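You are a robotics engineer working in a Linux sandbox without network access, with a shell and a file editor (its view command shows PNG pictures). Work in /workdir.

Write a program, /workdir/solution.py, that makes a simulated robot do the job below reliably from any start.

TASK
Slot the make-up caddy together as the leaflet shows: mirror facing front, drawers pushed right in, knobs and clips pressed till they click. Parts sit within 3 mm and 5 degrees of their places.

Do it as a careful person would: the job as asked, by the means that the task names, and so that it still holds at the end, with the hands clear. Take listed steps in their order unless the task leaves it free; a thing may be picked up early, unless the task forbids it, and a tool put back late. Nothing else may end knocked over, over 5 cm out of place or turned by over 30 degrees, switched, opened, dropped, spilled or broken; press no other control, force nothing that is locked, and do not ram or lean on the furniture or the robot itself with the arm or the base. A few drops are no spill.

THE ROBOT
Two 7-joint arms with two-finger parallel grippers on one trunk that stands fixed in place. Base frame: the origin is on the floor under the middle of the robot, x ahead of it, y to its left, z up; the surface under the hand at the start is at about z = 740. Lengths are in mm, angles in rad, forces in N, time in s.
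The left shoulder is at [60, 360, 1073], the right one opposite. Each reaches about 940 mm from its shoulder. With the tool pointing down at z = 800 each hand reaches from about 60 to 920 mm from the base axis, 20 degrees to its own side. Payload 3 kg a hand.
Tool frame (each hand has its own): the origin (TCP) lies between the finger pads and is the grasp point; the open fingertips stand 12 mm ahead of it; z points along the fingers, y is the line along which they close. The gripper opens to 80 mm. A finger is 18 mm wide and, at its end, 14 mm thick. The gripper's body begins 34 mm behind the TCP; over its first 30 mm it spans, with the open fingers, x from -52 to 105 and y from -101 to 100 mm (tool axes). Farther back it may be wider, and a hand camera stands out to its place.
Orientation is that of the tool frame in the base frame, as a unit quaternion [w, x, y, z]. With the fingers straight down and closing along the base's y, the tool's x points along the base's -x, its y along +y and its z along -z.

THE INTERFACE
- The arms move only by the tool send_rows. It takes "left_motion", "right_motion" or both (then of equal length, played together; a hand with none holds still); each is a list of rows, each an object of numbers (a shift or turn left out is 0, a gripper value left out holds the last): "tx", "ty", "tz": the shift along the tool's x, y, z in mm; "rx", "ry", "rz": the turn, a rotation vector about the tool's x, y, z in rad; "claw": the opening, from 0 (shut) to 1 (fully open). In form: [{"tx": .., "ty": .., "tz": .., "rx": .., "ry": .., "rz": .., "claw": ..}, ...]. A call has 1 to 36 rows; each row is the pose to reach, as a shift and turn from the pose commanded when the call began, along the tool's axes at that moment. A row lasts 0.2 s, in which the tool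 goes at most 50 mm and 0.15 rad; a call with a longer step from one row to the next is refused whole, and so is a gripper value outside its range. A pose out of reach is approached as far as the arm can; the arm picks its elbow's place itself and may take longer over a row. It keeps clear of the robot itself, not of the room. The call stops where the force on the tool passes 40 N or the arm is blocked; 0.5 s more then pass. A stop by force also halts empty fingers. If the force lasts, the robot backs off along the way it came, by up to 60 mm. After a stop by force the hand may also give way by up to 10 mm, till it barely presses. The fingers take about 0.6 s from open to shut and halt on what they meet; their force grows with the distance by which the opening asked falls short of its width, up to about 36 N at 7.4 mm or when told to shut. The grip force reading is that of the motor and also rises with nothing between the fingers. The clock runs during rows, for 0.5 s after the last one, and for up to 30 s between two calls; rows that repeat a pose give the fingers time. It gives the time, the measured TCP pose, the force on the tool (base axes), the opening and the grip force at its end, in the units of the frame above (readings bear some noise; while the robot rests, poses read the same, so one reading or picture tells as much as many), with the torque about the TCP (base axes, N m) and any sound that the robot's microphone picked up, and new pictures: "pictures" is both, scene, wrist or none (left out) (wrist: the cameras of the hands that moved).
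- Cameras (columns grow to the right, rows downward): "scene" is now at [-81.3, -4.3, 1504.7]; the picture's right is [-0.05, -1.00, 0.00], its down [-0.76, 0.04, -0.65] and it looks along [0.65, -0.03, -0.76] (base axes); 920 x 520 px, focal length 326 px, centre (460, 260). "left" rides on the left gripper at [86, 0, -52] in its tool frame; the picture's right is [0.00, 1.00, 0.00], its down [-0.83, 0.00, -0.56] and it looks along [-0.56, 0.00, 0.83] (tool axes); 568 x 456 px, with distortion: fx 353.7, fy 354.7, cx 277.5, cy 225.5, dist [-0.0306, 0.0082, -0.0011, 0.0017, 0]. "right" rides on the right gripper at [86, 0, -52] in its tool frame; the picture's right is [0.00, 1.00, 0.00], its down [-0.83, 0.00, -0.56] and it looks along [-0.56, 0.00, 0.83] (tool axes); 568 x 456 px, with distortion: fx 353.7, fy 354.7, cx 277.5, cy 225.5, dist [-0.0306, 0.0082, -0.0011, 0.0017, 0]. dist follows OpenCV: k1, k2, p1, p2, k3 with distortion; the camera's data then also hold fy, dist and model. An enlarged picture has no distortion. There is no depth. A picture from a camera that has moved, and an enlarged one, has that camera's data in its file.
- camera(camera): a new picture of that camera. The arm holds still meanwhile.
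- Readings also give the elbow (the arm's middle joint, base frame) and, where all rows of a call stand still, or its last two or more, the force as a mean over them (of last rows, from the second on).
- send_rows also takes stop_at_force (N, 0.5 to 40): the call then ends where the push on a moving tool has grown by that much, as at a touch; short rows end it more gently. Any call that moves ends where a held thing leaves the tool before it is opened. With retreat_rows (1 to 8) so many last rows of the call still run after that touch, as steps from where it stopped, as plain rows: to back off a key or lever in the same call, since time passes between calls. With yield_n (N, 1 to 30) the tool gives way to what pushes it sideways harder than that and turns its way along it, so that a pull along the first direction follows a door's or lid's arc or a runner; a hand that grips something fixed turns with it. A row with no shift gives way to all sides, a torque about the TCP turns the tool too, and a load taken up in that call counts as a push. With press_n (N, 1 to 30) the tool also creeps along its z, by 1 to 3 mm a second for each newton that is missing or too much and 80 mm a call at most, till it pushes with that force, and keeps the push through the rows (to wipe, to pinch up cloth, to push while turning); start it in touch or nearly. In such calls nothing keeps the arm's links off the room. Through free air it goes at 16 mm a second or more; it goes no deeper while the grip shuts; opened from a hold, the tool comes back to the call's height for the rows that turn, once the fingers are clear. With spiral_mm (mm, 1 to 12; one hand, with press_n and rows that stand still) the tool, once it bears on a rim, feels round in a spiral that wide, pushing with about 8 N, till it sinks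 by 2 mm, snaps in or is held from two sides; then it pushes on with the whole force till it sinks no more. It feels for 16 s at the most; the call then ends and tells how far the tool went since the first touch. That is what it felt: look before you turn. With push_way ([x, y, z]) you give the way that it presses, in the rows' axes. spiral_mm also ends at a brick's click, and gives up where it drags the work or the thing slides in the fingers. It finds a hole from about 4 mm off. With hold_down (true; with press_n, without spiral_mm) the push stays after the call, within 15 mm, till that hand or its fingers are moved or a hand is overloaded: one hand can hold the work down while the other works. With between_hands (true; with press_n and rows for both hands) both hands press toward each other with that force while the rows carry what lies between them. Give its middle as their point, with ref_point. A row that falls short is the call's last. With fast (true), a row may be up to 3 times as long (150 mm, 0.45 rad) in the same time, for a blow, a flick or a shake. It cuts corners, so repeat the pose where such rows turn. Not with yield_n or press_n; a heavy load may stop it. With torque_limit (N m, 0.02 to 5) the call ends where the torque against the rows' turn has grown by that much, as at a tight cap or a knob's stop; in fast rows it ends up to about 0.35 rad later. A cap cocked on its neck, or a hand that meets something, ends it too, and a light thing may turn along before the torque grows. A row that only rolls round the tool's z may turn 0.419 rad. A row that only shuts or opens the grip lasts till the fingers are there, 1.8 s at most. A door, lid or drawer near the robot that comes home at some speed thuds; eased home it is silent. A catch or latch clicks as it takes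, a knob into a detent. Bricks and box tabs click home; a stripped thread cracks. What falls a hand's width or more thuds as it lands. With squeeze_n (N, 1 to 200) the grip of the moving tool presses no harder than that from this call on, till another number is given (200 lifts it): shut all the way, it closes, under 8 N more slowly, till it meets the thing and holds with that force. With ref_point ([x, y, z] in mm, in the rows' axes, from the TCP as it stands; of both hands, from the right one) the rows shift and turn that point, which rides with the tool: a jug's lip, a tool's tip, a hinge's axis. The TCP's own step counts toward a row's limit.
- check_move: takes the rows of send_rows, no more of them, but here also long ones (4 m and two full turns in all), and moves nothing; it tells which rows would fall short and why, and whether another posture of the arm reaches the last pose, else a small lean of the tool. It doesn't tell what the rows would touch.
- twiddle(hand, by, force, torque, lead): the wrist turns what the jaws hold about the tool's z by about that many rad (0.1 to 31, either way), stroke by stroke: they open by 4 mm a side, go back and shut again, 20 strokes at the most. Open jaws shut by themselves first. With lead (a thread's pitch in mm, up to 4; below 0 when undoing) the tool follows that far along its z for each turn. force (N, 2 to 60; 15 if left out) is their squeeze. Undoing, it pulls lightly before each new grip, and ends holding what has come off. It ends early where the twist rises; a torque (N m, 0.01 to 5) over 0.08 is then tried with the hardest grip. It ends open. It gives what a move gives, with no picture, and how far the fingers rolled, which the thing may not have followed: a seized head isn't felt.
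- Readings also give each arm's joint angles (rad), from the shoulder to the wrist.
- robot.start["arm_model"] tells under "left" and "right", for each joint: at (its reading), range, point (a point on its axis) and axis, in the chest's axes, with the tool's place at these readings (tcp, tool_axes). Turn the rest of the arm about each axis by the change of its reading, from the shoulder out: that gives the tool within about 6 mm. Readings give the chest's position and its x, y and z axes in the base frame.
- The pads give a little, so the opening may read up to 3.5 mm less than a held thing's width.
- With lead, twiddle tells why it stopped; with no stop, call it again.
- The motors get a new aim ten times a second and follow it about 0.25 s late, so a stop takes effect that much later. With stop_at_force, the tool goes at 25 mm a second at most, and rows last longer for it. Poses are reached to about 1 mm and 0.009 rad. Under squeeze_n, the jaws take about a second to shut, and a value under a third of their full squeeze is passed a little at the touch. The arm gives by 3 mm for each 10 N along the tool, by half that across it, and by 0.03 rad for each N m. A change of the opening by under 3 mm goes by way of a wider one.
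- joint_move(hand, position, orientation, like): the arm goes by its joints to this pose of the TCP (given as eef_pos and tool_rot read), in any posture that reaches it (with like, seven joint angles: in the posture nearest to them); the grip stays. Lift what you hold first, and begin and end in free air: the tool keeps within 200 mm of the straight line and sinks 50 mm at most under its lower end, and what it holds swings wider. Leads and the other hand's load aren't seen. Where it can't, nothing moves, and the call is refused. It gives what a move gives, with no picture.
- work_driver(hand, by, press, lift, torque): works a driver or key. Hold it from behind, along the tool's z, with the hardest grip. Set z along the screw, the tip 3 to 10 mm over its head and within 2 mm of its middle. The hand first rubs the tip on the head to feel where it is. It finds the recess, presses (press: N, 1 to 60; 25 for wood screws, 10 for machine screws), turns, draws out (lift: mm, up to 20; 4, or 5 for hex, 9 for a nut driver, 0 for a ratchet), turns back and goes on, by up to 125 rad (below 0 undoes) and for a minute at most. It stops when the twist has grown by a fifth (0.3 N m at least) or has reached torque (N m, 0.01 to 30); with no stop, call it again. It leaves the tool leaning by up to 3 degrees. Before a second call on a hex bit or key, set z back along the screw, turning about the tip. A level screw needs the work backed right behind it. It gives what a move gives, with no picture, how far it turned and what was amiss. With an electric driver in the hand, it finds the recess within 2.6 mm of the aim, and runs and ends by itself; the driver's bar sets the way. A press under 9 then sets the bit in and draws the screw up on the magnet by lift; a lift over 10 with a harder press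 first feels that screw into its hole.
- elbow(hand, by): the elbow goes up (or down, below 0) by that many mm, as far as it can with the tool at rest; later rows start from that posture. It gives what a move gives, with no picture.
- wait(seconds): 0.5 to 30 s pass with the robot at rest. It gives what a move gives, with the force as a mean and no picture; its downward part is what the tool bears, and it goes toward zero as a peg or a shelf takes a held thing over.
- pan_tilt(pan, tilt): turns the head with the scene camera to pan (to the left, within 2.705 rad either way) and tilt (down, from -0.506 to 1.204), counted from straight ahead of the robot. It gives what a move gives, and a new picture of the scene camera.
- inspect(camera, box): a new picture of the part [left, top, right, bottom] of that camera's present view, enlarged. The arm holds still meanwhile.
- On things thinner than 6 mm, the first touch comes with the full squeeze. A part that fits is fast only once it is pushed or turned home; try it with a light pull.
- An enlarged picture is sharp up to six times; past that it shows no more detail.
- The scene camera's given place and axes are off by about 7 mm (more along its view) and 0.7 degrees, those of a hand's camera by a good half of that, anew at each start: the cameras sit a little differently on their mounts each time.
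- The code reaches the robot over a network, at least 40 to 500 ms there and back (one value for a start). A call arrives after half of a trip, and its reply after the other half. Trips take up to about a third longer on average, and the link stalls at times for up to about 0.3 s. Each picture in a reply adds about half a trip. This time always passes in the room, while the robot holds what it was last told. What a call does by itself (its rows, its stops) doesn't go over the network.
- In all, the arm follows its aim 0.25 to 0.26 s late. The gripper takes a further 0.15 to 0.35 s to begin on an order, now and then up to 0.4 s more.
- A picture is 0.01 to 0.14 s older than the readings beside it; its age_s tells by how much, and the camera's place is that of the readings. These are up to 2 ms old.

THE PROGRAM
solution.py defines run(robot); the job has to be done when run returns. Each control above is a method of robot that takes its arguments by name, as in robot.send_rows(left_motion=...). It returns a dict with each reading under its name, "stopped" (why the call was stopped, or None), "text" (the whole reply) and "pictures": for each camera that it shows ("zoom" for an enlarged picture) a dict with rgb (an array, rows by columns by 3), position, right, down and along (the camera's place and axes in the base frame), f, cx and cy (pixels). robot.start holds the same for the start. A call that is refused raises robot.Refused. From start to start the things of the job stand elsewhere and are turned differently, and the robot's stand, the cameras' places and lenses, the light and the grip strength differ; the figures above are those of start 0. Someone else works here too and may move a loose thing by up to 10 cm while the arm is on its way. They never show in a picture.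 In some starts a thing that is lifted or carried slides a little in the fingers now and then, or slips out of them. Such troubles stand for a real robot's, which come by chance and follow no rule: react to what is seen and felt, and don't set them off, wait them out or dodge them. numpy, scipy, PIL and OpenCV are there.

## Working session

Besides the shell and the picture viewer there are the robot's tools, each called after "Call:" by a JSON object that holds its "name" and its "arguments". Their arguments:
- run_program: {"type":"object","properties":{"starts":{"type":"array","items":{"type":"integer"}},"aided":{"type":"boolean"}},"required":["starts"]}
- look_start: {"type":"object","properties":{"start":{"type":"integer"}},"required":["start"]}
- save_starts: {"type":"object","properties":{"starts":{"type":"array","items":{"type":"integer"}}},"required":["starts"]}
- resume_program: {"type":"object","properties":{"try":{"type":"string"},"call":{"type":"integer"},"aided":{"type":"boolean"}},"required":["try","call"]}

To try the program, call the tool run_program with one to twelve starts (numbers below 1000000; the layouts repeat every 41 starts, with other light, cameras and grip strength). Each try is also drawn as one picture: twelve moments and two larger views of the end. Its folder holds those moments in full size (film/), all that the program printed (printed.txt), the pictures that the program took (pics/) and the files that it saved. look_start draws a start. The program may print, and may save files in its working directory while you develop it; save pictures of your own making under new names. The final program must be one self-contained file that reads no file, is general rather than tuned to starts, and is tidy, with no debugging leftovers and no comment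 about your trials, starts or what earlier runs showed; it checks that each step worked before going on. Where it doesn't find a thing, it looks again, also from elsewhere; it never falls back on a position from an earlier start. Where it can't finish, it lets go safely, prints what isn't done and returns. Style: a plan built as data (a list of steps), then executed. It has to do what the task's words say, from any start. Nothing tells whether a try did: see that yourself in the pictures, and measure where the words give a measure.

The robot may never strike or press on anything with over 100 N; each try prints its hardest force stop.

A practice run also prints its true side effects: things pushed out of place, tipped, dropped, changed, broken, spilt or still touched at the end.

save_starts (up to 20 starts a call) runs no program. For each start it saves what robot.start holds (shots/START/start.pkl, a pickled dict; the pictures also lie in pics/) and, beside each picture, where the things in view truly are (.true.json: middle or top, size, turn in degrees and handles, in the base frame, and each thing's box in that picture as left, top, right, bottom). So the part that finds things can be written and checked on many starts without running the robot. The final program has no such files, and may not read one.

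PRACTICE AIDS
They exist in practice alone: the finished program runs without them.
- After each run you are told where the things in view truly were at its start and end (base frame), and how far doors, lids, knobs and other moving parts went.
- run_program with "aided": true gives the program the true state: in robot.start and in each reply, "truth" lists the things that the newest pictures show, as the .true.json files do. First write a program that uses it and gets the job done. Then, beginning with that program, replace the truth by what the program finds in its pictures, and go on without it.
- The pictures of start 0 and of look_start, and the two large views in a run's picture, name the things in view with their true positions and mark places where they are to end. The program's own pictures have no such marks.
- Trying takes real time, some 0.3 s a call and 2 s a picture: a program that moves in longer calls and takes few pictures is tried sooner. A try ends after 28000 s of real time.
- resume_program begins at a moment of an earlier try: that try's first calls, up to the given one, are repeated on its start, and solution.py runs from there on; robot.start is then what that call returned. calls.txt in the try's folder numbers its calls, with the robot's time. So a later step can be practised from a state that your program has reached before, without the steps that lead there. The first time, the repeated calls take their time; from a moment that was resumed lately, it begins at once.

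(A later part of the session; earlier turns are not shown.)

```bash
cd /workdir; cat src/30_vision.py
```

```text
# ---------------------------------------------------------------------- seeing

# log(red / green) and log(blue / green) of each material
TINTS = {'white': (.04, .03), 'table': (.13, -.32), 'pink': (.40, .06), 'purple': (.16, .34),
         'teal': (-.55, -.10), 'brown': (.40, -.52), 'brass': (.22, -.75)}
DIRECTIONS = 8
VIEW_PLAY = (.25, .25, .25, .04, .04, .04)


class View:
    """An undistorted picture with its camera's pose (x right, y down, z ahead)."""

    def __init__(self, picture, pose, screens=(), cast=(0, 0)):
        self.pose, self.screens = pose, screens
        self.focal, self.centre = picture['f'], np.array([picture['cx'], picture['cy']])
        self.rgb = picture['rgb']
        self.image = cv2.GaussianBlur(self.rgb.astype(np.float32), (0, 0), .9)
        self.size = np.array(self.image.shape[1::-1])
        logs = np.log(self.image + 2)
        self.tint = logs[..., [0, 2]] - logs[..., [1]] - np.float32(cast)
        self.material = np.argmin([((self.tint - np.float32(t)) ** 2).sum(-1) for t in TINTS.values()], 0)
        self.edge_maps = {}

    def project(self, points):
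        """Pixels and depths of points in the room."""
        local = place(inv(self.pose), points)
        depth = np.maximum(local[..., 2], 1.)
        return local[..., :2] / depth[..., None] * self.focal + self.centre, depth

    def holds(self, pixels, border=4):
        return ((pixels >= border) & (pixels < self.size - border)).all(-1)

    def look_up(self, image, pixels, *layer):
        cell = np.clip(pixels + .5, 0, self.size - 1).astype(int)
        return image[(*layer, cell[..., 1], cell[..., 0])]

    def on_level(self, pixels, z):
        """Where the rays through the pixels meet the level z."""
        flat = (np.asarray(pixels, float) - self.centre) / self.focal
        rays = np.concatenate([flat, np.ones_like(flat[..., :1])], -1) @ self.pose[:3, :3].T
        return self.pose[:3, 3] + rays * (z - self.pose[2, 3]) / np.minimum(rays[..., 2:], -1e-3)

    def mask(self, colour):
        glint = (self.image[..., :2].min(-1) > 235) & (colour == 'brass')
        return (self.material == list(TINTS).index(colour)) & (self.image.max(-1) > 22) | glint

    def edge_map(self, colour):
        """For each direction, how many pixels it is to the next such edge beside that colour."""
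        if colour not in self.edge_maps:
            logs = np.log(self.image + 25)
            dx, dy = (np.int16(cv2.Sobel(logs, cv2.CV_32F, *d) * 250) for d in ((1, 0), (0, 1)))
            edges = (cv2.Canny(dx, dy, 22, 45, L2gradient=True) > 0) & (
                cv2.dilate(np.uint8(self.mask(colour)), np.ones((7, 7))) > 0)
            dx, dy = np.float32(dx), np.float32(dy)
            across = np.arctan2(2 * (dx * dy).sum(-1), (dx * dx - dy * dy).sum(-1)) / (2 * np.pi) * DIRECTIONS
            off = [abs((across - k + DIRECTIONS / 2) % DIRECTIONS - DIRECTIONS / 2) for k in range(DIRECTIONS)]
            self.edge_maps[colour] = np.stack([
                cv2.distanceTransform(np.uint8(~(edges & (o < 1))), cv2.DIST_L2, 3) for o in off])
        return self.edge_maps[colour]

    def across(self, points, directions):
        """Pixels, depths, and the normals in the picture, of edge samples."""
        pixels, depth = self.project(points)
        along = unit(self.project(points + directions * .1)[0] - pixels)
        return pixels, depth, along[:, ::-1] * [-1, 1]

    def nearest_edge(self, pixels, normals, reach):
        """How far along its normal each pixel's likeliest edge is, and how clear it is (0 to 1)."""
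        steps = np.arange(-np.ceil(reach) - 1.5, np.ceil(reach) + 1.6, .5)
        profile = 0
        for aside in (-1.5, 0, 1.5):
            at = np.float32((pixels + aside * normals[:, ::-1] * [1, -1])[:, None] + steps[:, None] * normals[:, None])
            profile = profile + cv2.remap(self.image, at, None, cv2.INTER_CUBIC, borderMode=cv2.BORDER_REPLICATE) / 3
        slope = np.linalg.norm(profile[:, 2:] - profile[:, :-2], axis=2)
        slope /= .02 * profile.mean((1, 2))[:, None] + 1.2
        before, here, after, steps = slope[:, :-2], slope[:, 1:-1], slope[:, 2:], steps[2:-2]
        clear = here ** 2 / (here ** 2 + 1) * ((here >= before) & (here >= after) & (here > .5))
        best = (np.arange(len(pixels)), (clear * here ** .25 * np.exp(-(steps / reach) ** 2)).argmax(1))
        bend = np.minimum(before[best] - 2 * here[best] + after[best], -1e-6)
        return steps[best[1]] + .25 * np.clip((before[best] - after[best]) / bend, -2, 2), clear[best]

    def unhidden(self, points, scene):
        seen = self.holds(self.project(points)[0])
        return seen & ~hidden_from(self.pose[:3, 3], points, [*scene, *self.screens], seen)

    def edges_of(self, bodies, scene):
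        """Places and directions of the bodies' edges that the picture should show."""
        found = []
        for body in bodies:
            table, pose = body.shape.edges, body.pose
            sight = unit(place(inv(pose), self.pose[:3, 3]) - table[:, :3])
            least, most = np.sort([(table[:, k:k + 3] * sight).sum(1) for k in (6, 9)], 0)
            shown = np.where(table[:, 12] > 0, most > .18, (most > 0) & (least <= 0))
            shown &= ((least > 0) | (table[:, 13] == 0)) & (abs((table[:, 3:6] * sight).sum(1)) < .95)
            found.append(np.c_[place(pose, table[shown, :3]), table[shown, 3:6] @ pose[:3, :3].T])
        found = np.vstack(found)
        found = found[self.unhidden(found[:, :3], scene)]
        return found[:, :3], found[:, 3:]

    def skin_of(self, bodies, scene):
        """Points on the bodies that the picture should show, and the number of each one's material."""
        points = [body.points for body in bodies]
        kinds = np.repeat([list(TINTS).index(body.shape.colour) for body in bodies], [len(p) for p in points])
        seen = self.unhidden(np.vstack(points), scene)
        return np.vstack(points)[seen], kinds[seen]


def hidden_from(eye, points, bodies, asked=True):
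    hidden = np.zeros(len(points), bool)
    for body in bodies:
        rest, back = np.flatnonzero(asked & ~hidden), inv(body.pose)
        if len(rest):
            hidden[rest] = body.shape.screening(place(back, points[rest]), place(back, eye)) > 0
    return hidden


class Guess:
    """Bodies that move as one with the first, and how far off (mm, degrees) they may be along an anchor's axes."""

    def __init__(self, bodies, spread, anchor=None):
        self.bodies, self.spread = bodies, np.array(spread, float)
        self.anchor = frame(*bodies[0].middle) if anchor is None else anchor
        self.first = [body.pose for body in bodies]
        self.step, self.support, self.seen = np.zeros(6), 0., 0

    def motion(self, step):
        return self.anchor @ twist(step) @ inv(self.anchor)

    def settle_at(self, step):
        self.step = step
        for body, pose in zip(self.bodies, self.first):
            body.pose = self.motion(step) @ pose


def search(guess, views, scene, tries=600, rounds=6):
    """Moves a guess to where edges and colours match best within its spread, and returns that match."""
    clues = []
    for view in views:
        points, directions = (thinned(part, 220) for part in view.edges_of(guess.bodies, scene))
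        if len(points) > 5:
            normals = view.across(points, directions)[2]
            kinds = np.round(np.arctan2(normals[:, 1], normals[:, 0]) / np.pi * DIRECTIONS).astype(int) % DIRECTIONS
            skin, materials = (thinned(part, 80) for part in view.skin_of(guess.bodies, scene))
            maps = [view.edge_map(colour) for colour in {body.shape.colour for body in guess.bodies}]
            clues.append((view, points, kinds, np.bincount(kinds)[kinds] ** -.5, np.min(maps, 0), skin, materials))
    if not clues:
        return 0.

    def match(steps, tolerance):
        motions, total = guess.motion(steps) @ inv(guess.motion(guess.step)), 0
        for view, points, kinds, weights, edge_map, skin, materials in clues:
            pixels, depth = view.project(place(motions, points))
            off = view.look_up(edge_map, pixels, kinds) / np.maximum(tolerance * view.focal / depth, 1.2)
            total = total + np.where(view.holds(pixels), 1 / (1 + off ** 2), .3) @ weights / weights.sum()
            if len(skin):
                total += .4 * (view.look_up(view.material, view.project(place(motions, skin))[0]) == materials).mean(1)
        return total / len(clues) - .004 * ((steps / guess.spread) ** 2).sum(1)

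    dice = np.random.default_rng(0)
    best, spread = guess.step[None], guess.spread
    tolerance = max(.35 * spread[:3].max(), .6)
    for _ in range(rounds):
        steps = np.vstack([best, best[dice.integers(len(best), size=tries)] + dice.normal(size=(tries, 6)) * spread])
        scores = match(steps, tolerance)
        best = steps[np.argsort(-scores)[:tries // 30]]
        spread, tolerance = spread * .55, max(tolerance * .6, .4)
    guess.settle_at(best[0])
    return scores.max()


def refine(guesses, views, scene):
    """Fits the guesses to the edges in all views at once; each view may be a little off as well."""
    spreads = np.array([guess.spread for guess in guesses] + [VIEW_PLAY] * len(views))
    state = np.array([guess.step for guess in guesses] + [np.zeros(6)] * len(views))
    first = [view.pose for view in views]

    def pull(gradient, points, pose):
        turn = np.cross(points - pose[:3, 3], gradient) * np.radians(1)
        return np.c_[gradient @ pose[:3, :3], turn @ pose[:3, :3]]

    for reach in (4, 3, 2, 1.5):
        rows = []
        for (v, view), (g, guess) in itertools.product(enumerate(views), enumerate(guesses)):
            points, directions = view.edges_of(guess.bodies, scene)
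            if not len(points):
                continue
            pixels, depth, normals = view.across(points, directions)
            offset, clear = view.nearest_edge(pixels, normals, reach)
            slant = ((pixels - view.centre) * normals).sum(1)
            gradient = np.c_[normals * view.focal, -slant] @ view.pose[:3, :3].T / depth[:, None]
            jacobian = np.zeros((len(points), *state.shape))
            jacobian[:, g] = pull(gradient, points, guess.anchor @ frame(*guess.step[:3]))
            jacobian[:, len(guesses) + v] = -pull(gradient, points, view.pose)
            noise = np.hypot(.4, .15 * view.focal / depth)
            rows.append((jacobian.reshape(len(points), -1) / noise[:, None], offset / noise, clear,
                         np.full(len(points), g)))
        if not rows:
            break
        jacobian, offset, clear, owner = (np.concatenate(part) for part in zip(*rows))
        change, prior = np.zeros(state.size), spreads.ravel() ** -2.
        for slack in (reach, reach / 2, 1, 1):
            weight = .5 * clear / (1 + ((offset - jacobian @ change) / max(slack, 1)) ** 2)
            change = np.linalg.solve((jacobian.T * weight) @ jacobian + np.diag(prior),
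                                     jacobian.T @ (weight * offset) - prior * state.ravel())
        state += change.reshape(state.shape)
        agrees = (clear > .3) & (abs(offset - jacobian @ change) < 2)
        for g, guess in enumerate(guesses):
            guess.settle_at(state[g])
            guess.seen = int((owner == g).sum())
            guess.support = agrees[owner == g].sum() / max(guess.seen, 8)
        for view, pose, step in zip(views, first, state[len(guesses):]):
            view.pose = pose @ twist(step)
    for view, pose in zip(views, first):
        view.pose = pose


def fit(guesses, views, scene):
    for guess in guesses:
        search(guess, views, scene)
    refine(guesses, views, scene)
    return min(guess.support for guess in guesses)


def track(bodies, spread, widening, views, scene, anchor=None):
    """Fits bodies right where they should be, or farther off if they clearly suit the pictures better there."""
    fits = []
    for factor, bonus in ((None, .12), (1, .08), (widening, 0)):
        guess = Guess(bodies, spread * (1 if factor is None else np.array(factor)), anchor)
        (refine if factor is None else fit)([guess], views, scene)
        fits.append((guess.support + bonus, guess, guess.step))
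        guess.settle_at(np.zeros(6))
        if guess.support > .78:
            break
    _, guess, step = max(fits, key=lambda result: result[0])
    guess.settle_at(step)
    return guess.support


def colour_match(view, bodies, poses):
    """How well the picture's colours suit the bodies, with the first of them at each of the poses."""
    points = thinned(place(inv(bodies[0].pose), np.vstack([body.points for body in bodies])), 240)
    kinds = thinned(np.concatenate([[list(TINTS).index(b.shape.colour)] * len(b.points) for b in bodies]), 240)
    scores = []
    for some in np.array_split(poses, len(poses) // 2000 + 1):
        pixels = view.project(place(some, points))[0]
        scores.append(((view.look_up(view.material, pixels) == kinds) & view.holds(pixels, 0)).mean(1))
    return np.concatenate(scores)


def mark_contrast(view, body, scene):
    """How much the picture changes across the edges at which the body's mark should be; None if they don't show."""
    mark = body.shape.mark
    inward = np.cross(mark[:, 6:9], mark[:, 3:6])
    points = place(body.pose, mark[:, None, :3] + np.linspace(-1, 3, 9)[:, None] * inward[:, None])
    shown = view.unhidden(points[:, 0], scene)
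    if shown.mean() < .6 or unit(view.pose[:3, 3] - points[0, 0]) @ body.pose[:3, :3] @ mark[0, 6:9] < .3:
        return None
    profiles = np.log(view.look_up(view.image, view.project(points[shown])[0]) + 10)
    return np.percentile(np.ptp(profiles, axis=1).max(1), 60)


def way_round(body, views, scene):
    """How much the views speak for the body's pose and against the flipped one; a face in a view counts up to 1."""
    local, score = body.local, 0.
    for sign, body.local in ((-1, local @ body.shape.flip), (1, local)):
        contrasts = [mark_contrast(view, body, scene) for view in views]
        score += sign * sum(min(c / body.shape.contrast - 1, 1) for c in contrasts if c is not None)
    return score


def pixels_to(mask):
    return cv2.distanceTransform(np.uint8(~mask), cv2.DIST_L2, 3)


class Clue:
    """What a view tells of where a thing of some colour is, given the things that are known.
    Pixels of that colour which no known thing explains are called fresh."""

    def __init__(self, view, colour, known, level):
        self.view, self.level, eye = view, level, view.pose[:3, 3]
        grid = np.stack(np.meshgrid(*[np.arange(1, size + 1, 3) for size in view.size]), -1)
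        far = view.on_level(grid.reshape(-1, 2), level)
        before, alike = np.zeros(len(far)), np.zeros(len(far), np.uint8)
        for body in [*known, *view.screens]:
            found = body.shape.screening(place(inv(body.pose), far), place(inv(body.pose), eye))
            alike[found > before] = body.shape.colour in (colour, None)
            before = np.maximum(before, found)
        depth = view.project(far + unit(eye - far) * before[:, None])[1]
        self.depth, alike = (np.kron(image.reshape(grid.shape[:2]), np.ones((3, 3), np.uint8))[:view.size[1], :view.size[0]]
                             for image in (depth, alike))
        self.mask = cv2.morphologyEx(np.uint8(view.mask(colour)), cv2.MORPH_OPEN, np.ones((3, 3))) > 0
        self.fresh = self.mask & (pixels_to(alike > 0) > 2 + 1.5 * view.focal / self.depth)
        self.to_colour, self.to_fresh = pixels_to(self.mask), pixels_to(self.fresh)
        drawn = np.zeros(self.mask.shape, np.uint8)
        points, directions = view.edges_of(known, known)
        ends = view.project(points[:, None] + directions[:, None] * [[-1.3], [1.3]])[0]
        cv2.polylines(drawn, np.int32(ends), False, 1)
        self.known_edge = pixels_to(drawn > 0) < 1.5 + .7 * view.focal / self.depth
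        self.to_edge = view.edge_map(colour)

    def meet(self, points, tolerance):
        """The points' pixels, whether each is in sight, and the tolerance in pixels."""
        pixels, depth = self.view.project(points)
        shown = self.view.holds(pixels) & (depth < self.view.look_up(self.depth, pixels) + 4)
        return pixels, shown, np.maximum(tolerance * self.view.focal / depth, 1.2)

    def colour_score(self, points, tolerance):
        pixels, shown, slack = self.meet(points, tolerance)
        near, fresh = (1 / (1 + (self.view.look_up(image, pixels) / slack) ** 2) for image in (self.to_colour, self.to_fresh))
        return shown * (near + .7 * fresh - .7)

    def edge_score(self, points, ahead, tolerance):
        pixels, shown, slack = self.meet(points, tolerance)
        along = self.view.project(ahead)[0] - pixels
        kinds = np.round(np.arctan2(along[..., 0], -along[..., 1]) / np.pi * DIRECTIONS).astype(int) % DIRECTIONS
        near = 1 / (1 + (self.view.look_up(self.to_edge, pixels, kinds) / slack) ** 2)
        return shown * ~self.view.look_up(self.known_edge, pixels) * (near - .3)

    def tally(self, body):
        """In mm2 or so: what should show of the body, how much of that has its colour,
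        the fresh pixels round it, and how much of those it explains."""
        pixels, shown, slack = self.meet(body.points, .7)
        coloured = shown & (self.view.look_up(self.to_colour, pixels) < slack)
        around = self.view.project(padded(body.points, 3 + body.shape.size / 10))[0]
        hull = cv2.fillConvexPoly(np.zeros(self.mask.shape, np.uint8), cv2.convexHull(np.int32(around)), 1)
        fresh = np.argwhere(self.fresh & (hull > 0))[:, ::-1]
        if len(fresh) < 20:
            return shown.mean(), coloured.mean(), 0, 0
        explained = hidden_from(self.view.pose[:3, 3], self.view.on_level(thinned(fresh, 400), self.level - 9), [body])
        share = len(fresh) / hull.sum()
        return shown.mean(), coloured.mean(), share, share * explained.mean()


def seek(group, views, others, spot, radius, inside, hint=None):
    """Looks for the group's first body round a spot on the table, where inside allows. With one view it is taken
    to be at rest, with more it may be in any pose. Returns how sure the find is, and the body's pose."""
    body, before, level = group[0], group[0].local, spot[2]
    shape, dice = body.shape, np.random.default_rng(len(others) + len(views))
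    clues = [Clue(view, shape.colour, others, level) for view in views]
    centred = frame(*-shape.middle)
    skin = place(centred, thinned(shape.skin, 50))
    edges = thinned(shape.edges[(shape.edges[:, 12] > 0) & (shape.edges[:, 13] == 0)], 50)
    edges = place(centred, [edges[:, :3], edges[:, :3] + edges[:, 3:6] * .1])

    def score(poses, tolerance):
        return np.concatenate([score_some(poses[k:k + 1000], tolerance) for k in range(0, len(poses), 1000)])

    def score_some(poses, tolerance):
        points, (on_edges, ahead) = place(poses, skin), (place(poses, ends) for ends in edges)
        sunk = np.maximum(level - 1 - points[..., 2].min(1), 0)
        return sum(clue.colour_score(points, tolerance).mean(1) + clue.edge_score(on_edges, ahead, tolerance).mean(1)
                   - sunk / tolerance / 5 for clue in clues)

    # Each way of lying is a height and a tilt for the shape's middle, and says which of the six axes are free.
    lying, tumbled = np.array([1, 1, 0, 0, 0, 1]), np.ones(6)
    ways = [(frame(*place(rest, shape.middle) * [0, 0, 1]) @ twist(untwist(rest) * [0, 0, 0, 1, 1, 1]), lying)
            for rest in shape.rests]
    if len(views) > 1:
        ways += [(pose, tumbled) for pose, _ in ways] + [(np.eye(4), tumbled), (None, tumbled), (None, tumbled)]
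    tolerance, seeds = max(shape.size / 14, 2), []
    for pose, freedom in ways:
        spots = spot + dice.uniform((-radius, -radius, 0), (radius, radius, 1e-9), (100000, 3))
        spots[:, 2] += dice.choice([25, 100, 180], len(spots)) * dice.random(len(spots)) * freedom[2]
        spots = spots[inside(spots)] + (0 if pose is None else pose[:3, 3])
        rating = sum(clue.colour_score(spots, tolerance) for clue in clues) / len(clues)
        spots = spots[np.argsort(-12 * rating - dice.gumbel(size=len(spots)))[:1000]].repeat(4, 0)
        poses = twist(np.c_[spots, np.zeros((len(spots), 2)), dice.uniform(-180, 180, len(spots))])
        poses[:, :3, :3] = poses[:, :3, :3] @ (
            Rotation.random(len(spots), random_state=dice).as_matrix() if pose is None else pose[:3, :3])
        poses = poses[np.argsort(-score(poses, tolerance))[:40]]
        seeds += [(pose, freedom) for pose in poses]
    poses, freedom = map(np.array, zip(*seeds))
    for shrink in .72 ** np.arange(9):
        steps = dice.normal(size=(len(poses), 24, 6)) * freedom[:, None] * np.repeat([tolerance, 14], 3) * shrink
        steps *= np.linspace(0, 1.5, 24)[:, None]
        children = twist(steps.reshape(-1, 6)).reshape(-1, 24, 4, 4)
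        children[..., :3, :3] = children[..., :3, :3] @ poses[:, None, :3, :3]
        children[..., :3, 3] += poses[:, None, :3, 3]
        scores = score(children.reshape(-1, 4, 4), max(tolerance * shrink, tolerance / 5)).reshape(-1, 24)
        order = np.argsort(-scores.max(1))[:max(int(.8 * len(poses)), 40)]
        poses, freedom = children[order, scores.argmax(1)[order]], freedom[order]

    finds, tried = [], []
    hints = [] if hint is None else [(hint, tumbled)]
    for pose, free in [*hints, *zip(poses @ centred, freedom)]:
        if len(tried) == 10 or any(np.array_equal(free, kind) and np.all(np.less(gap(pose, other), (tolerance, 15)))
                                   for other, kind in tried):
            continue
        tried.append((pose, free))
        body.pose = pose
        guess = Guess(group, np.repeat([tolerance / 3, 2.5], 3) * np.maximum(free, .02 if len(views) > 1 else .15))
        search(guess, views, others + group, tries=240, rounds=4)
        refine([guess], views, others + group)
        shown, coloured, fresh, explained = np.sum([clue.tally(body) for clue in clues], 0)
        sunk = max(-room_for(shape.skin, body.pose[None], others, 1)[0], level - body.points[:, 2].min())
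        quality = (guess.support * min(coloured / max(shown, .3) + .1, 1) * min((explained + .03) / (fresh + .03) + .1, 1)
                   - free[2] * (.07 + .03 * max(sunk - 1.5, 0)))
        finds.append((quality * (guess.support * guess.seen) ** .4, quality, body.pose))
    body.local = before
    return max(finds, key=lambda find: find[0])[1:]
```

```bash
cd /workdir; cat src/40_arms.py src/50_bench.py
```

```text
# ---------------------------------------------------------------------- arms and hands

ALONG_X = frame(rx=90, rz=90)       # lays an outline into the y-z plane; its z is then the tool's x
PALM_SOLIDS = [
    Prism([(-101, -40), (-101, -100), (101, -100), (101, -40), (93, -34), (-93, -34)], -21, 21, pose=ALONG_X),
    block(-25, 25, -101, 101, -100, -48), block(-31, 31, -60, 60, -108, -66), block(-52, -25, -17, 17, -80, -42),
    Prism([(25, -102), (40, -102), (85, -78), (85, -62), (25, -88)], -14, 14, pose=UPRIGHT),
    Prism(rounded(-46, 46, -46, 46, 40), -160, -108), block(-25, 25, 40, 88, -145, -108)]
CAMERA_BOX = block(76, 113, -22, 22, -84, -45)
FINGER_SOLIDS = [
    Prism([(-9, -6), (9, -6), (9, 9), (6, 12), (-6, 12), (-9, 9)], -14.5, 0, pose=UPRIGHT),
    Prism([(1, -3), (1, -34), (26, -34), (26, -28), (14.5, -3)], -10.5, 10.5, pose=ALONG_X)]
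PALM = Shape(None, PALM_SOLIDS, step=0)
PALM_WITH_CAMERA = Shape(None, PALM_SOLIDS + [CAMERA_BOX], step=6)
FINGER = Shape(None, FINGER_SOLIDS, step=3)
FULL_OPENING = 80.
TIP = 13.       # just ahead of the fingertips


def finger_poses(opening):
    return frame(y=opening / 2), frame(y=-opening / 2, rz=180)


class Arm:
    """The kinematics of one arm; all methods work on several postures at once."""
    STRETCHED, FOLDED = .467, 2.65      # the elbow's angle at full reach, and where the hand gets near the trunk

    def __init__(self, model, chest):
        self.at, (self.low, self.high) = np.array(model['at']), np.array(model['range']).T
        self.low[3] = self.STRETCHED - .05
        self.points, self.axes = place(chest, model['point']), unit(model['axis']) @ chest[:3, :3].T
        self.tool = chest @ aim(model['tcp'], model['tool_axes'][2], model['tool_axes'][1])
        self.barred = []        # postures that the robot has refused to take

    def forward(self, joints):
        """Tool poses, and each joint's point and axis."""
        pose = np.broadcast_to(np.eye(4), (len(joints), 4, 4))
        points, axes = [], []
        for point, axis, angle in zip(self.points, self.axes, (joints - self.at).T):
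            points.append(pose[:, :3, :3] @ point + pose[:, :3, 3])
            axes.append(pose[:, :3, :3] @ axis)
            turn = twist(np.c_[np.zeros((len(joints), 3)), np.degrees(angle)[:, None] * axis])
            turn[:, :3, 3] = point - turn[:, :3, :3] @ point
            pose = pose @ turn
        return pose @ self.tool, np.stack(points, 1), np.stack(axes, 1)

    def approach(self, joints, poses, rounds, margins, wish=0.):
        """Changes the postures as little as it takes to reach the poses. Returns them, and how awkward each is
        (infinite if its pose is out of reach). wish draws the swivel of the elbow back to the middle."""
        give = np.ones_like(joints)
        for _ in range(rounds):
            tool, points, axes = self.forward(joints)
            turn = Rotation.from_matrix(poses[:, :3, :3] @ np.swapaxes(tool[:, :3, :3], 1, 2)).as_rotvec()
            miss = np.c_[(poses - tool)[:, :3, 3] / 300, turn]
            if not wish and abs(miss).max() < 3e-4:
                break
            jacobian = np.concatenate([np.cross(axes, tool[:, None, :3, 3] - points) / 300, axes], 2)
            yielding = jacobian * give[..., None]
            inverse = yielding @ inv(np.swapaxes(jacobian, 1, 2) @ yielding + 5e-4 * np.eye(6))
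            change = -wish * joints * [0, 0, .6, 0, .1, 0, 0]
            change += (inverse @ (miss - (change[:, None] @ jacobian)[:, 0])[..., None])[..., 0]
            wanted = joints + change / np.maximum(abs(change).max(1, keepdims=True) / .4, 1)
            joints = np.clip(wanted, self.low + margins, self.high - margins)
            give = np.where(wanted == joints, np.minimum(give * 2, 1), .02)
        room = np.minimum(joints - self.low, self.high - joints).min(1)
        awkward = (.3 / np.maximum(room, .05) + joints[:, 2] ** 2 + np.maximum(abs(joints[:, 4]) - 1.2, 0)
                   + 3 * (1 - np.tanh((joints[:, 5] - .2) / .12)) + 20 * np.maximum(joints[:, 3] - self.FOLDED, 0))
        for posture in self.barred:
            awkward += 10 * (abs(joints - posture).max(1) < .3)
        return joints, np.where((np.linalg.norm(miss, axis=1) < 2e-3) & (abs(joints[:, 2]) < 1), awkward, np.inf)

    def solve(self, poses):
        """Elbow-up postures for the tool poses, and how awkward each is."""
        poses = np.reshape(poses, (-1, 4, 4))
        ahead = poses[:, :3, 3] - 200 * poses[:, :3, 2] - self.points[0]
        joints = np.tile([0, .1, 0, 2., 0, 1., 0], (len(poses), 1))
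        joints[:, 0] = np.arctan2(ahead[:, 1], ahead[:, 0])
        left = inv(self.forward(joints)[0]) @ poses
        joints[:, 6] = np.arctan2(left[:, 1, 0] - left[:, 0, 1], left[:, 0, 0] + left[:, 1, 1])
        joints = self.approach(joints, poses, 22, np.r_[[.1] * 6, -99], wish=1)[0]
        middle = (self.low[6] + self.high[6]) / 2
        joints[:, 6] = (joints[:, 6] - middle + np.pi) % (2 * np.pi) - np.pi + middle
        return self.approach(joints, poses, 14, np.r_[[.1] * 6, .18])

    def follow(self, paths, joints=None):
        """The postures, and how awkward each is, along paths of tool poses; joints are those to begin with."""
        joints, awkward = self.solve(paths[:, 0]) if joints is None else (joints, np.zeros(len(joints)))
        stages = [(joints, awkward)]
        for poses in np.swapaxes(paths, 0, 1)[1:]:
            stages.append(self.approach(stages[-1][0], poses, 12, .07))
        return tuple(np.stack(results, 1) for results in zip(*stages))

    def balls(self, joints):
        """Centres and radii of balls that cover the links."""
        tool, points, axes = self.forward(joints)
        shoulder, elbow, wrist = points[:, 1], points[:, 3], points[:, 5]
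        balls = [(shoulder + f * (elbow - shoulder), r) for f, r in ((.4, 95), (.7, 100), (1, 145))]
        balls += [(elbow + f * (wrist - elbow), r) for f, r in ((.25, 85), (.45, 85), (.65, 105), (.82, 115))]
        balls += [(wrist + s * axes[:, 5], 62) for s in (-68, 0, 68)]
        balls += [(tool[:, :3, 3] - back * tool[:, :3, 2], 56) for back in (170, 210, 245)]
        return np.stack([centre for centre, _ in balls], 1), np.array([radius for _, radius in balls])


def read_pose(position, quaternion):
    pose = frame(*position)
    pose[:3, :3] = Rotation.from_quat(np.roll(quaternion, -1)).as_matrix()
    return pose


class Hand:
    """One hand: its latest readings and its plain moves."""

    def __init__(self, name, robot):
        self.name, self.robot, self.other, self.load, self.busy = name, robot, None, None, False
        start = robot.start
        chest = aim(start['chest position'], start['chest axes'][2], start['chest axes'][1])
        self.arm = Arm(start['arm_model'][name], chest)
        self.side = np.sign(self.arm.points[0, 1])
        self.read(start)
        self.aimed = self.pose      # the pose that it was last told to take
        self.working_on = None      # the part that a click is put down to
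        self.camera = Camera(name, robot, start['pictures'][name], self.pose)

    def read(self, reply):
        key = self.name + '_'
        self.pose = read_pose(reply[key + 'eef_pos'], reply[key + 'tool_rot'])
        self.joints, self.force = np.array(reply[key + 'joint angles']), np.array(reply[key + 'wrist_force'])
        self.opening = reply[key + 'grip_width']

    def call(self, control, **arguments):
        """Uses a control of the robot, and tells whether it ran to its end."""
        try:
            self.reply = getattr(self.robot, control)(**arguments)
        except self.robot.Refused as refusal:
            raise Refusal(f'{control} was refused: {refusal}')
        for hand in (self, self.other):
            hand.read(self.reply)
        if self.working_on and 'snap' in str(self.reply.get('heard')):
            self.working_on.clicked = True
        if self.reply['stopped']:
            self.aimed = self.pose
        for hand in (self, self.other):
            if hand.load and hand.opening < 1.2:
                part, hand.load, self.aimed = hand.load, None, self.pose
                part.lose()
                raise Trouble(f'the {part.name} slipped out of the fingers')
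        return not self.reply['stopped']

    def rows(self, rows, **options):
        return self.call('send_rows', **{self.name + '_motion': rows}, **options)

    def line(self, *poses, pace=20., **options):
        """Takes the tool through the poses on straight lines, at most pace mm a row."""
        path = [self.aimed]
        for pose in poses:
            path.extend(between(path[-1], pose, pace, min(pace / 3 + .5, 6)))
        for first in range(0, len(path) - 1, 35):
            steps = untwist(inv(path[first]) @ np.array(path[first + 1:first + 36])) * np.repeat([1, np.pi / 180], 3)
            rows = [dict(zip(('tx', 'ty', 'tz', 'rx', 'ry', 'rz'), step)) for step in steps.tolist()]
            if not self.rows(rows + rows[-1:], **options):
                return False
            self.aimed = path[first + len(rows)]
        if gap(self.aimed, self.pose)[0] > 6 + .4 * np.linalg.norm(self.force):
            self.aimed = self.pose
            return False
        return True

    def trim(self, goal, within=.7):
        """Takes the tool to a goal near by, and tries again while it ends too far off."""
        for attempt in range(4):
            if np.all(np.less(gap(goal, self.pose), (within, .36 * within))):
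                break
            if attempt:
                self.aimed = self.aimed @ twist(untwist(inv(self.aimed) @ self.pose) / 2)
            self.line(goal, pace=4)

    def ease(self):
        """Takes the push off whatever the hand bears on."""
        if np.linalg.norm(self.force) > 5:
            self.line(self.pose, pace=2)

    def swing(self, pose, joints):
        """Goes to a pose by the joints, in stages so short that the way is known."""
        count = int((abs(joints - self.joints) * [1, 1, 1, 1, 1, 1, .5]).max() / .9) + 1
        stages = np.linspace(self.joints, joints, count + 1)[1:]
        for stage in zip([*self.arm.forward(stages)[0][:-1], pose], stages):
            self.jump(*stage)

    def jump(self, pose, joints):
        quaternion = np.roll(Rotation.from_matrix(pose[:3, :3]).as_quat(), 1)
        try:
            arrived = self.call('joint_move', hand=self.name, position=pose[:3, 3].tolist(),
                                orientation=quaternion.tolist(), like=joints.tolist())
        except Refusal:
            self.arm.barred.append(joints)
            arrived = self.line(*self.arm.forward(np.linspace(self.joints, joints, 12)[1:-1])[0], pose)
        if not arrived:
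            raise Trouble(f'the {self.name} arm was stopped on its way')
        self.aimed = pose

    def spread(self, opening):
        """Opens or shuts the fingers, and tells whether they got there or to a hold."""
        if opening and abs(opening - self.opening) < 1:
            return True
        return self.rows([{'claw': float(np.clip(opening / FULL_OPENING, 0, 1))}])

    def bodies(self, pose=None, joints=None):
        """The fingers, the links and the hand with its camera, as they are now or at that pose."""
        pose, joints = (self.pose, self.joints) if pose is None else (pose, joints)
        centres, radii = self.arm.balls(joints[None])
        return [Body(self.name, FINGER, pose @ finger) for finger in finger_poses(self.opening)] + [
            Body(self.name, Shape(None, [Balls(centres[0], radii)], step=0), np.eye(4)),
            Body(self.name, PALM_WITH_CAMERA, pose)]

    def clearance(self, poses, joints, obstacles, within=10., opening=None):
        """How near the hand, its load and its arm come to the obstacles at each pose, up to within."""
        fingers = finger_poses(self.opening if opening is None else opening)
        skin = [PALM_WITH_CAMERA.skin, *[place(finger, FINGER.skin) for finger in fingers]]
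        if self.load:
            skin.append(place(self.load.local, self.load.shape.skin))
        result = room_for(np.vstack(skin)[::5 if within > 15 else 1], poses, obstacles, within)
        centres, radii = self.arm.balls(joints)
        for body in obstacles:
            found = body.shape.nearness(place(inv(body.pose), centres.reshape(-1, 3)), within + radii.max())
            result = np.minimum(result, (found.reshape(len(poses), -1) - radii).min(1))
        return result

    @contextmanager
    def reserved(self):
        """Meanwhile the hand is not sent out of the other's way."""
        before, self.busy = self.busy, True
        try:
            yield
        finally:
            self.busy = before

    @contextmanager
    def pretending(self, pose, joints):
        """Meanwhile the hand counts as being at that pose."""
        before, self.pose, self.joints = (self.pose, self.joints), pose, joints
        try:
            yield
        finally:
            self.pose, self.joints = before

    def picture(self, points):
        screens = self.bodies()[:2] + [Body(self.name, PALM, self.pose)] + self.other.bodies()
        return self.camera.picture(self.pose, points, screens)


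class Camera:
    """A camera, and its pose on whatever carries it."""

    def __init__(self, name, robot, picture, carrier):
        self.name, self.robot, self.cast = name, robot, np.zeros(2)
        self.mount = inv(carrier) @ aim(picture['position'], picture['along'], picture['down'])
        self.focal, self.centre = picture['f'], np.array([picture['cx'], picture['cy']])
        self.size = np.array(picture['rgb'].shape[1::-1])

    def faces(self, carrier, point):
        x, y, z = place(inv(carrier @ self.mount), point)
        return np.hypot(x, y) < .5 * z < 250

    def picture(self, carrier, points, screens):
        """An enlarged picture of the region that holds the points."""
        local = place(inv(carrier @ self.mount), points)
        pixels = local[:, :2] / np.maximum(local[:, 2:], 10) * self.focal + self.centre
        low, high = np.clip([pixels.min(0) - 10, pixels.max(0) + 10], 0, self.size)
        extent = self.size * np.clip(((high - low) / self.size).max(), 1 / 6, 1)
        corner = np.clip((low + high - extent) / 2, 0, self.size - extent)
        reply = self.robot.inspect(camera=self.name, box=[int(round(v)) for v in (*corner, *(corner + extent))])
        return View(reply['pictures']['zoom'], carrier @ self.mount, screens, self.cast)

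    def balance(self, view, white, scene):
        """Learns the camera's colour cast from a white body."""
        tints = view.look_up(view.tint, view.project(view.skin_of([white], scene)[0])[0])
        self.cast = self.cast + np.clip(np.median(tints, 0) - TINTS['white'], -.1, .1)


# ---------------------------------------------------------------------- the bench

TABLE_LEVEL = 740.
DOWN = frame(ry=180)        # the tool pointing down and closing along y


class Bench:
    """Everything that is known about the room, and the moves and looks that need that knowledge."""

    def __init__(self, robot, jobs):
        self.robot, self.jobs = robot, {job.part: job for job in jobs}
        self.left, self.right = Hand('left', robot), Hand('right', robot)
        self.hands = self.right.other, self.left.other = self.left, self.right
        self.head, self.racks = None, None
        self.things, self.surroundings = {}, []

    def __getitem__(self, name):
        return self.things[name]

    @property
    def scene(self):
        """The things whose places are known."""
        return [body for body in self.things.values() if body.known]

    def riders(self, body):
        """The body and all that rides on it."""
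        return [body] + [rider for rider in self.things.values() if rider.parent is body]

    def imagined(self, poses):
        """The bench as it would be with the named things at these poses; None takes a thing away."""
        other = copy.copy(self)
        other.things = {**self.things, **{name: Body(name, self[name].shape, pose) for name, pose in poses.items()}}
        return other

    # ------------------------------------------------------------------ moving

    def obstacles(self, hand, ignore=()):
        return [Body(body.name, CUP_BERTH, body.pose) if body.shape is CUP and not body.parent else body
                for body in self.scene + self.surroundings if body is not hand.load and body not in ignore]

    def free_way(self, hand, goal, posture):
        """Postures from over the hand to over the goal, with a free swing of the joints from each to the next."""
        obstacles = self.obstacles(hand) + hand.other.bodies()

        def passable(poses, joints):
            (postures,), (awkward,) = hand.arm.follow(poses[None], joints[None])
            space = hand.clearance(poses, postures, obstacles, 12)
            least = min(space[poses[:, 2, 3].argmin()], 10) - 2
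            return postures, np.isfinite(awkward) & (space > (least if joints is hand.joints else max(least, -3)))

        def leads_to_goal(postures, free):
            return free.all() and abs(postures[-1] - posture).max() < .3

        def rise(pose, joints, level):
            if pose[2, 3] < level - 15:
                poses = np.array([pose, *between(pose, raised(pose, level - pose[2, 3]), 25)])
                postures, free = passable(poses, joints)
                for last in range(np.argmin([*free[1:], False]), 0, -1):
                    if pose is not goal or leads_to_goal(*passable(poses[last::-1], postures[last])):
                        return poses[last], postures[last]
            return pose, joints

        def swings(first, last, least, wanted):
            joints = np.linspace(first, last, int(abs(last - first).max() / .07) + 8)
            space = hand.clearance(hand.arm.forward(joints)[0], joints, obstacles, 40)
            ramp = 2. * np.arange(len(joints)) - 1
            needed = np.clip(np.minimum(space[0] + ramp, space[-1] + ramp[::-1]), least, wanted)
            return np.all(space > (needed if least else np.minimum(needed, space[0] + ramp)))

        ends = []
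        for level in (0, *np.arange(160, 480, 45) + TABLE_LEVEL):
            ends.append((rise(hand.pose, hand.joints, level), rise(goal, posture, level)))
            if swings(ends[-1][0][1], ends[-1][1][1], 17, 35):
                return ends[-1]
        detours = hand.arm.solve([frame(x, hand.side * y, TABLE_LEVEL + 380) @ DOWN
                                  for x in (500, 350) for y in (200, 380)])[0]
        detours[:, 6] = (hand.joints[6] + posture[6]) / 2
        detours = [(), *zip(zip(hand.arm.forward(detours)[0], detours))]
        for margins, detour, (first, last) in itertools.product(((17, 26), (0, 12)), detours, ends[::-2]):
            stops = first, *detour, last
            if all(swings(a[1], b[1], *margins) for a, b in zip(stops, stops[1:])):
                return stops
        return None

    def travel(self, hand, goal):
        """Takes the hand to the goal through free air; an idle other hand makes way."""
        other = hand.other
        joints, awkward = hand.arm.solve(goal)
        if np.isinf(awkward[0]):
            raise NoWay(f'a place is out of the {hand.name} hand\'s reach')
        crowded = hand.clearance(goal[None], joints, other.bodies(), 70)[0] < 70
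        way = None if crowded and not other.busy else self.free_way(hand, goal, joints[0])
        if not way and not other.busy:
            with hand.reserved():
                self.park(other)
            way = self.free_way(hand, goal, joints[0])
        if not way:
            raise NoWay(f'there is no free way for the {hand.name} hand')
        (top, _), *stops = way
        if top is hand.pose or hand.line(top):
            for pose, posture in stops:
                hand.swing(pose, posture)
            if pose is goal or hand.line(goal):
                return
        raise Trouble(f'the {hand.name} hand met something on its way')

    @staticmethod
    def parking(hand):
        return frame(340, hand.side * 390, TABLE_LEVEL + 400) @ DOWN

    def parked(self, hand):
        return gap(hand.pose, self.parking(hand))[0] < 20

    def park(self, hand):
        if not self.parked(hand):
            self.travel(hand, self.parking(hand))

    # ------------------------------------------------------------------ looking

    def vantage(self, hand, points, headings=range(-180, 180, 20), slopes=(56, 40), distances=(270,),
                avoid=(), screens=(), merit=lambda eye: 0):
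        """The tool pose from which the hand's camera sees the points best, or None."""
        middle, points = points.mean(0), thinned(points, 150)
        eyes = []
        for turn, slope, distance in itertools.product(headings, slopes, distances):
            way = frame(ry=slope, rz=turn)
            eyes.append(aim(middle - distance * way[:3, 0], way[:3, 0], way[:3, 2]))
        poses = np.array(eyes) @ inv(hand.camera.mount)
        joints, awkward = hand.arm.solve(poses)
        obstacles = self.obstacles(hand) + list(avoid)
        screens = [body for body in self.scene if body.parent not in self.hands] + list(screens)
        ranked = []
        for k in np.flatnonzero(np.isfinite(awkward)):
            shown = 1 - hidden_from(eyes[k][:3, 3], points, screens).mean()
            effort = .04 * awkward[k] + .03 * abs(joints[k] - hand.joints).max()
            ranked.append((shown * (1 + merit(eyes[k][:3, 3])) - effort, k))
        for _, k in sorted(ranked, reverse=True):
            if hand.clearance(poses[k:k + 1], joints[k:k + 1], obstacles, 40, FULL_OPENING)[0] > 32 and (
                    not hand.other.busy or self.free_way(hand, poses[k], joints[k])):
                return poses[k]
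        return None

    def look(self, hand, points, margin=15., **wishes):
        """Goes to a good vantage and returns a picture of the points, or None if there is no vantage."""
        pose = self.vantage(hand, points, **wishes)
        if pose is None:
            return None
        try:
            self.travel(hand, pose)
        except NoWay:
            return None
        if not hand.load:
            hand.spread(FULL_OPENING)
        return hand.picture(padded(points, margin))

    def look_with_either(self, points, margin=15., **wishes):
        """Like look, with whichever hand is free and nearest."""
        middle = points.mean(0)
        hands = sorted(self.hands, key=lambda hand: (bool(hand.load), np.linalg.norm(hand.arm.points[0] - middle)))
        views = (self.look(hand, points, margin, **wishes) for hand in hands if not hand.busy)
        return next(filter(None, views), None)

    def look_round(self, points, margin, distance):
        """Pictures of the points from three sides that differ as much as they can."""
        middle, views = points.mean(0), []

        def unlike(eye):
            return 3 * min([1] + [np.linalg.norm(unit(eye - middle) - unit(view.pose[:3, 3] - middle)) for view in views])

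        for _ in range(3):
            view = self.look_with_either(points, margin, headings=range(-180, 180, 30), slopes=(56, 40, 75),
                                         distances=(distance,), merit=unlike)
            views += [view] if view else []
        return views

    def head_picture(self, points):
        return self.head.picture(np.eye(4), points, self.left.bodies() + self.right.bodies())

    # ------------------------------------------------------------------ finding

    def work_area(self, points):
        local = place(inv(self.racks), points)[..., :2]
        return ((local > np.array(WORK_AREA)[:, 0]) & (local < np.array(WORK_AREA)[:, 1])).all(-1)

    def sweep(self, spot, radius):
        """Pictures of patches of the table, with each patch's middle and radius; the first are round the spot."""
        def patch(centre, half):
            return centre + half * np.array([(x, y, 0) for x in (-1, 0, 1) for y in (-1, 0, 1)])

        spot = np.r_[spot[:2], self.racks[2, 3]]
        centres = place(self.racks, [(x, y, 0) for x in (-100, -280, -460) for y in range(-380, 420, 195)])
        centres = [spot, *sorted(centres, key=lambda centre: np.linalg.norm(centre - spot))]
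        for count, centre in enumerate(centres):
            if count < 2:
                for hand in self.hands:
                    if not hand.busy:
                        self.park(hand)
                middle, reach = (place(self.racks, (-250, 0, 0)), 520) if count else (spot, radius)
                yield [self.head_picture(patch(middle, reach))], middle, reach
            yield self.look_round(patch(centre, 70), 90, 370), centre, 160

    def seek(self, body, views, spot, radius, hint=None):
        group = self.riders(body)
        others = [thing for thing in self.scene + self.surroundings[1:] if thing not in group]
        spot = np.r_[spot[:2], self.racks[2, 3]]
        return seek(group, views, others, spot, radius, self.work_area, hint) if views else (0., None)

    def examine(self, body, pose):
        """Looks at a find from near by and from several sides, and keeps it if those pictures bear it out."""
        size = body.shape.size
        for _ in range(2):
            body.pose = pose
            before = body.middle
            views = self.look_round(body.points, 25 + size / 6, 230 + size / 2)
            body.lose()
            quality, pose = self.seek(body, views, before, 20 + size / 4, pose)
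            if quality < .25:
                return
            if quality > .45 and np.linalg.norm(place(pose, body.shape.middle) - before) < 25 + size / 6:
                body.pose = pose
                return self.orient(body, views) if len(self.riders(body)) == 1 else None

    def orient(self, body, views=(), sure=.6):
        """Where a body's outline is the same two ways round, its mark tells which way it is.
        Its faces are looked at one by one until the pictures are that sure."""
        mark, ways = body.shape.mark, [body.pose, body.pose @ body.shape.flip]
        if mark is None:
            body.pose = max(ways, key=lambda pose: pose[2, 2])
            return
        ways.sort(key=lambda pose: pose[:3, :3] @ mark[0, 6:9] @ (.3, 0, -1))
        body.pose = ways[0]
        score = way_round(body, views, self.scene)
        for sign, (pose, flipped) in ((1, ways), (-1, ways[::-1])):
            if abs(score) < sure:
                body.pose = pose
                points, normal = place(pose, mark[:, :3] + mark[:, 6:9]), pose[:3, :3] @ mark[0, 6:9]
                view = self.look_with_either(points, body.shape.size / 2, merit=lambda eye: unit(eye - points[0]) @ normal)
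                body.pose = flipped
                if view and fit([Guess([body], (6, 6, 2, .3, .3, 1.5))], [view], self.scene) > .4:
                    score -= sign * way_round(body, [view], self.scene)
        body.pose = ways[int(score < 0)]

    def locate(self, bodies, spot, radius=200., closely=True):
        """Finds the bodies, wherever on the table they are and however they lie."""
        for body in bodies:
            body.lose()
        for views, centre, reach in self.sweep(spot, radius):
            for body in bodies:
                if body.local is None:
                    quality, pose = self.seek(body, views, centre, reach)
                    if closely and quality > .15:
                        self.examine(body, pose)
                    elif quality > .45:
                        body.pose = pose
                        self.orient(body)
            if all(body.local is not None for body in bodies):
                return
        raise Lasting('not found: ' + ', '.join(body.name for body in bodies if body.local is None))
```

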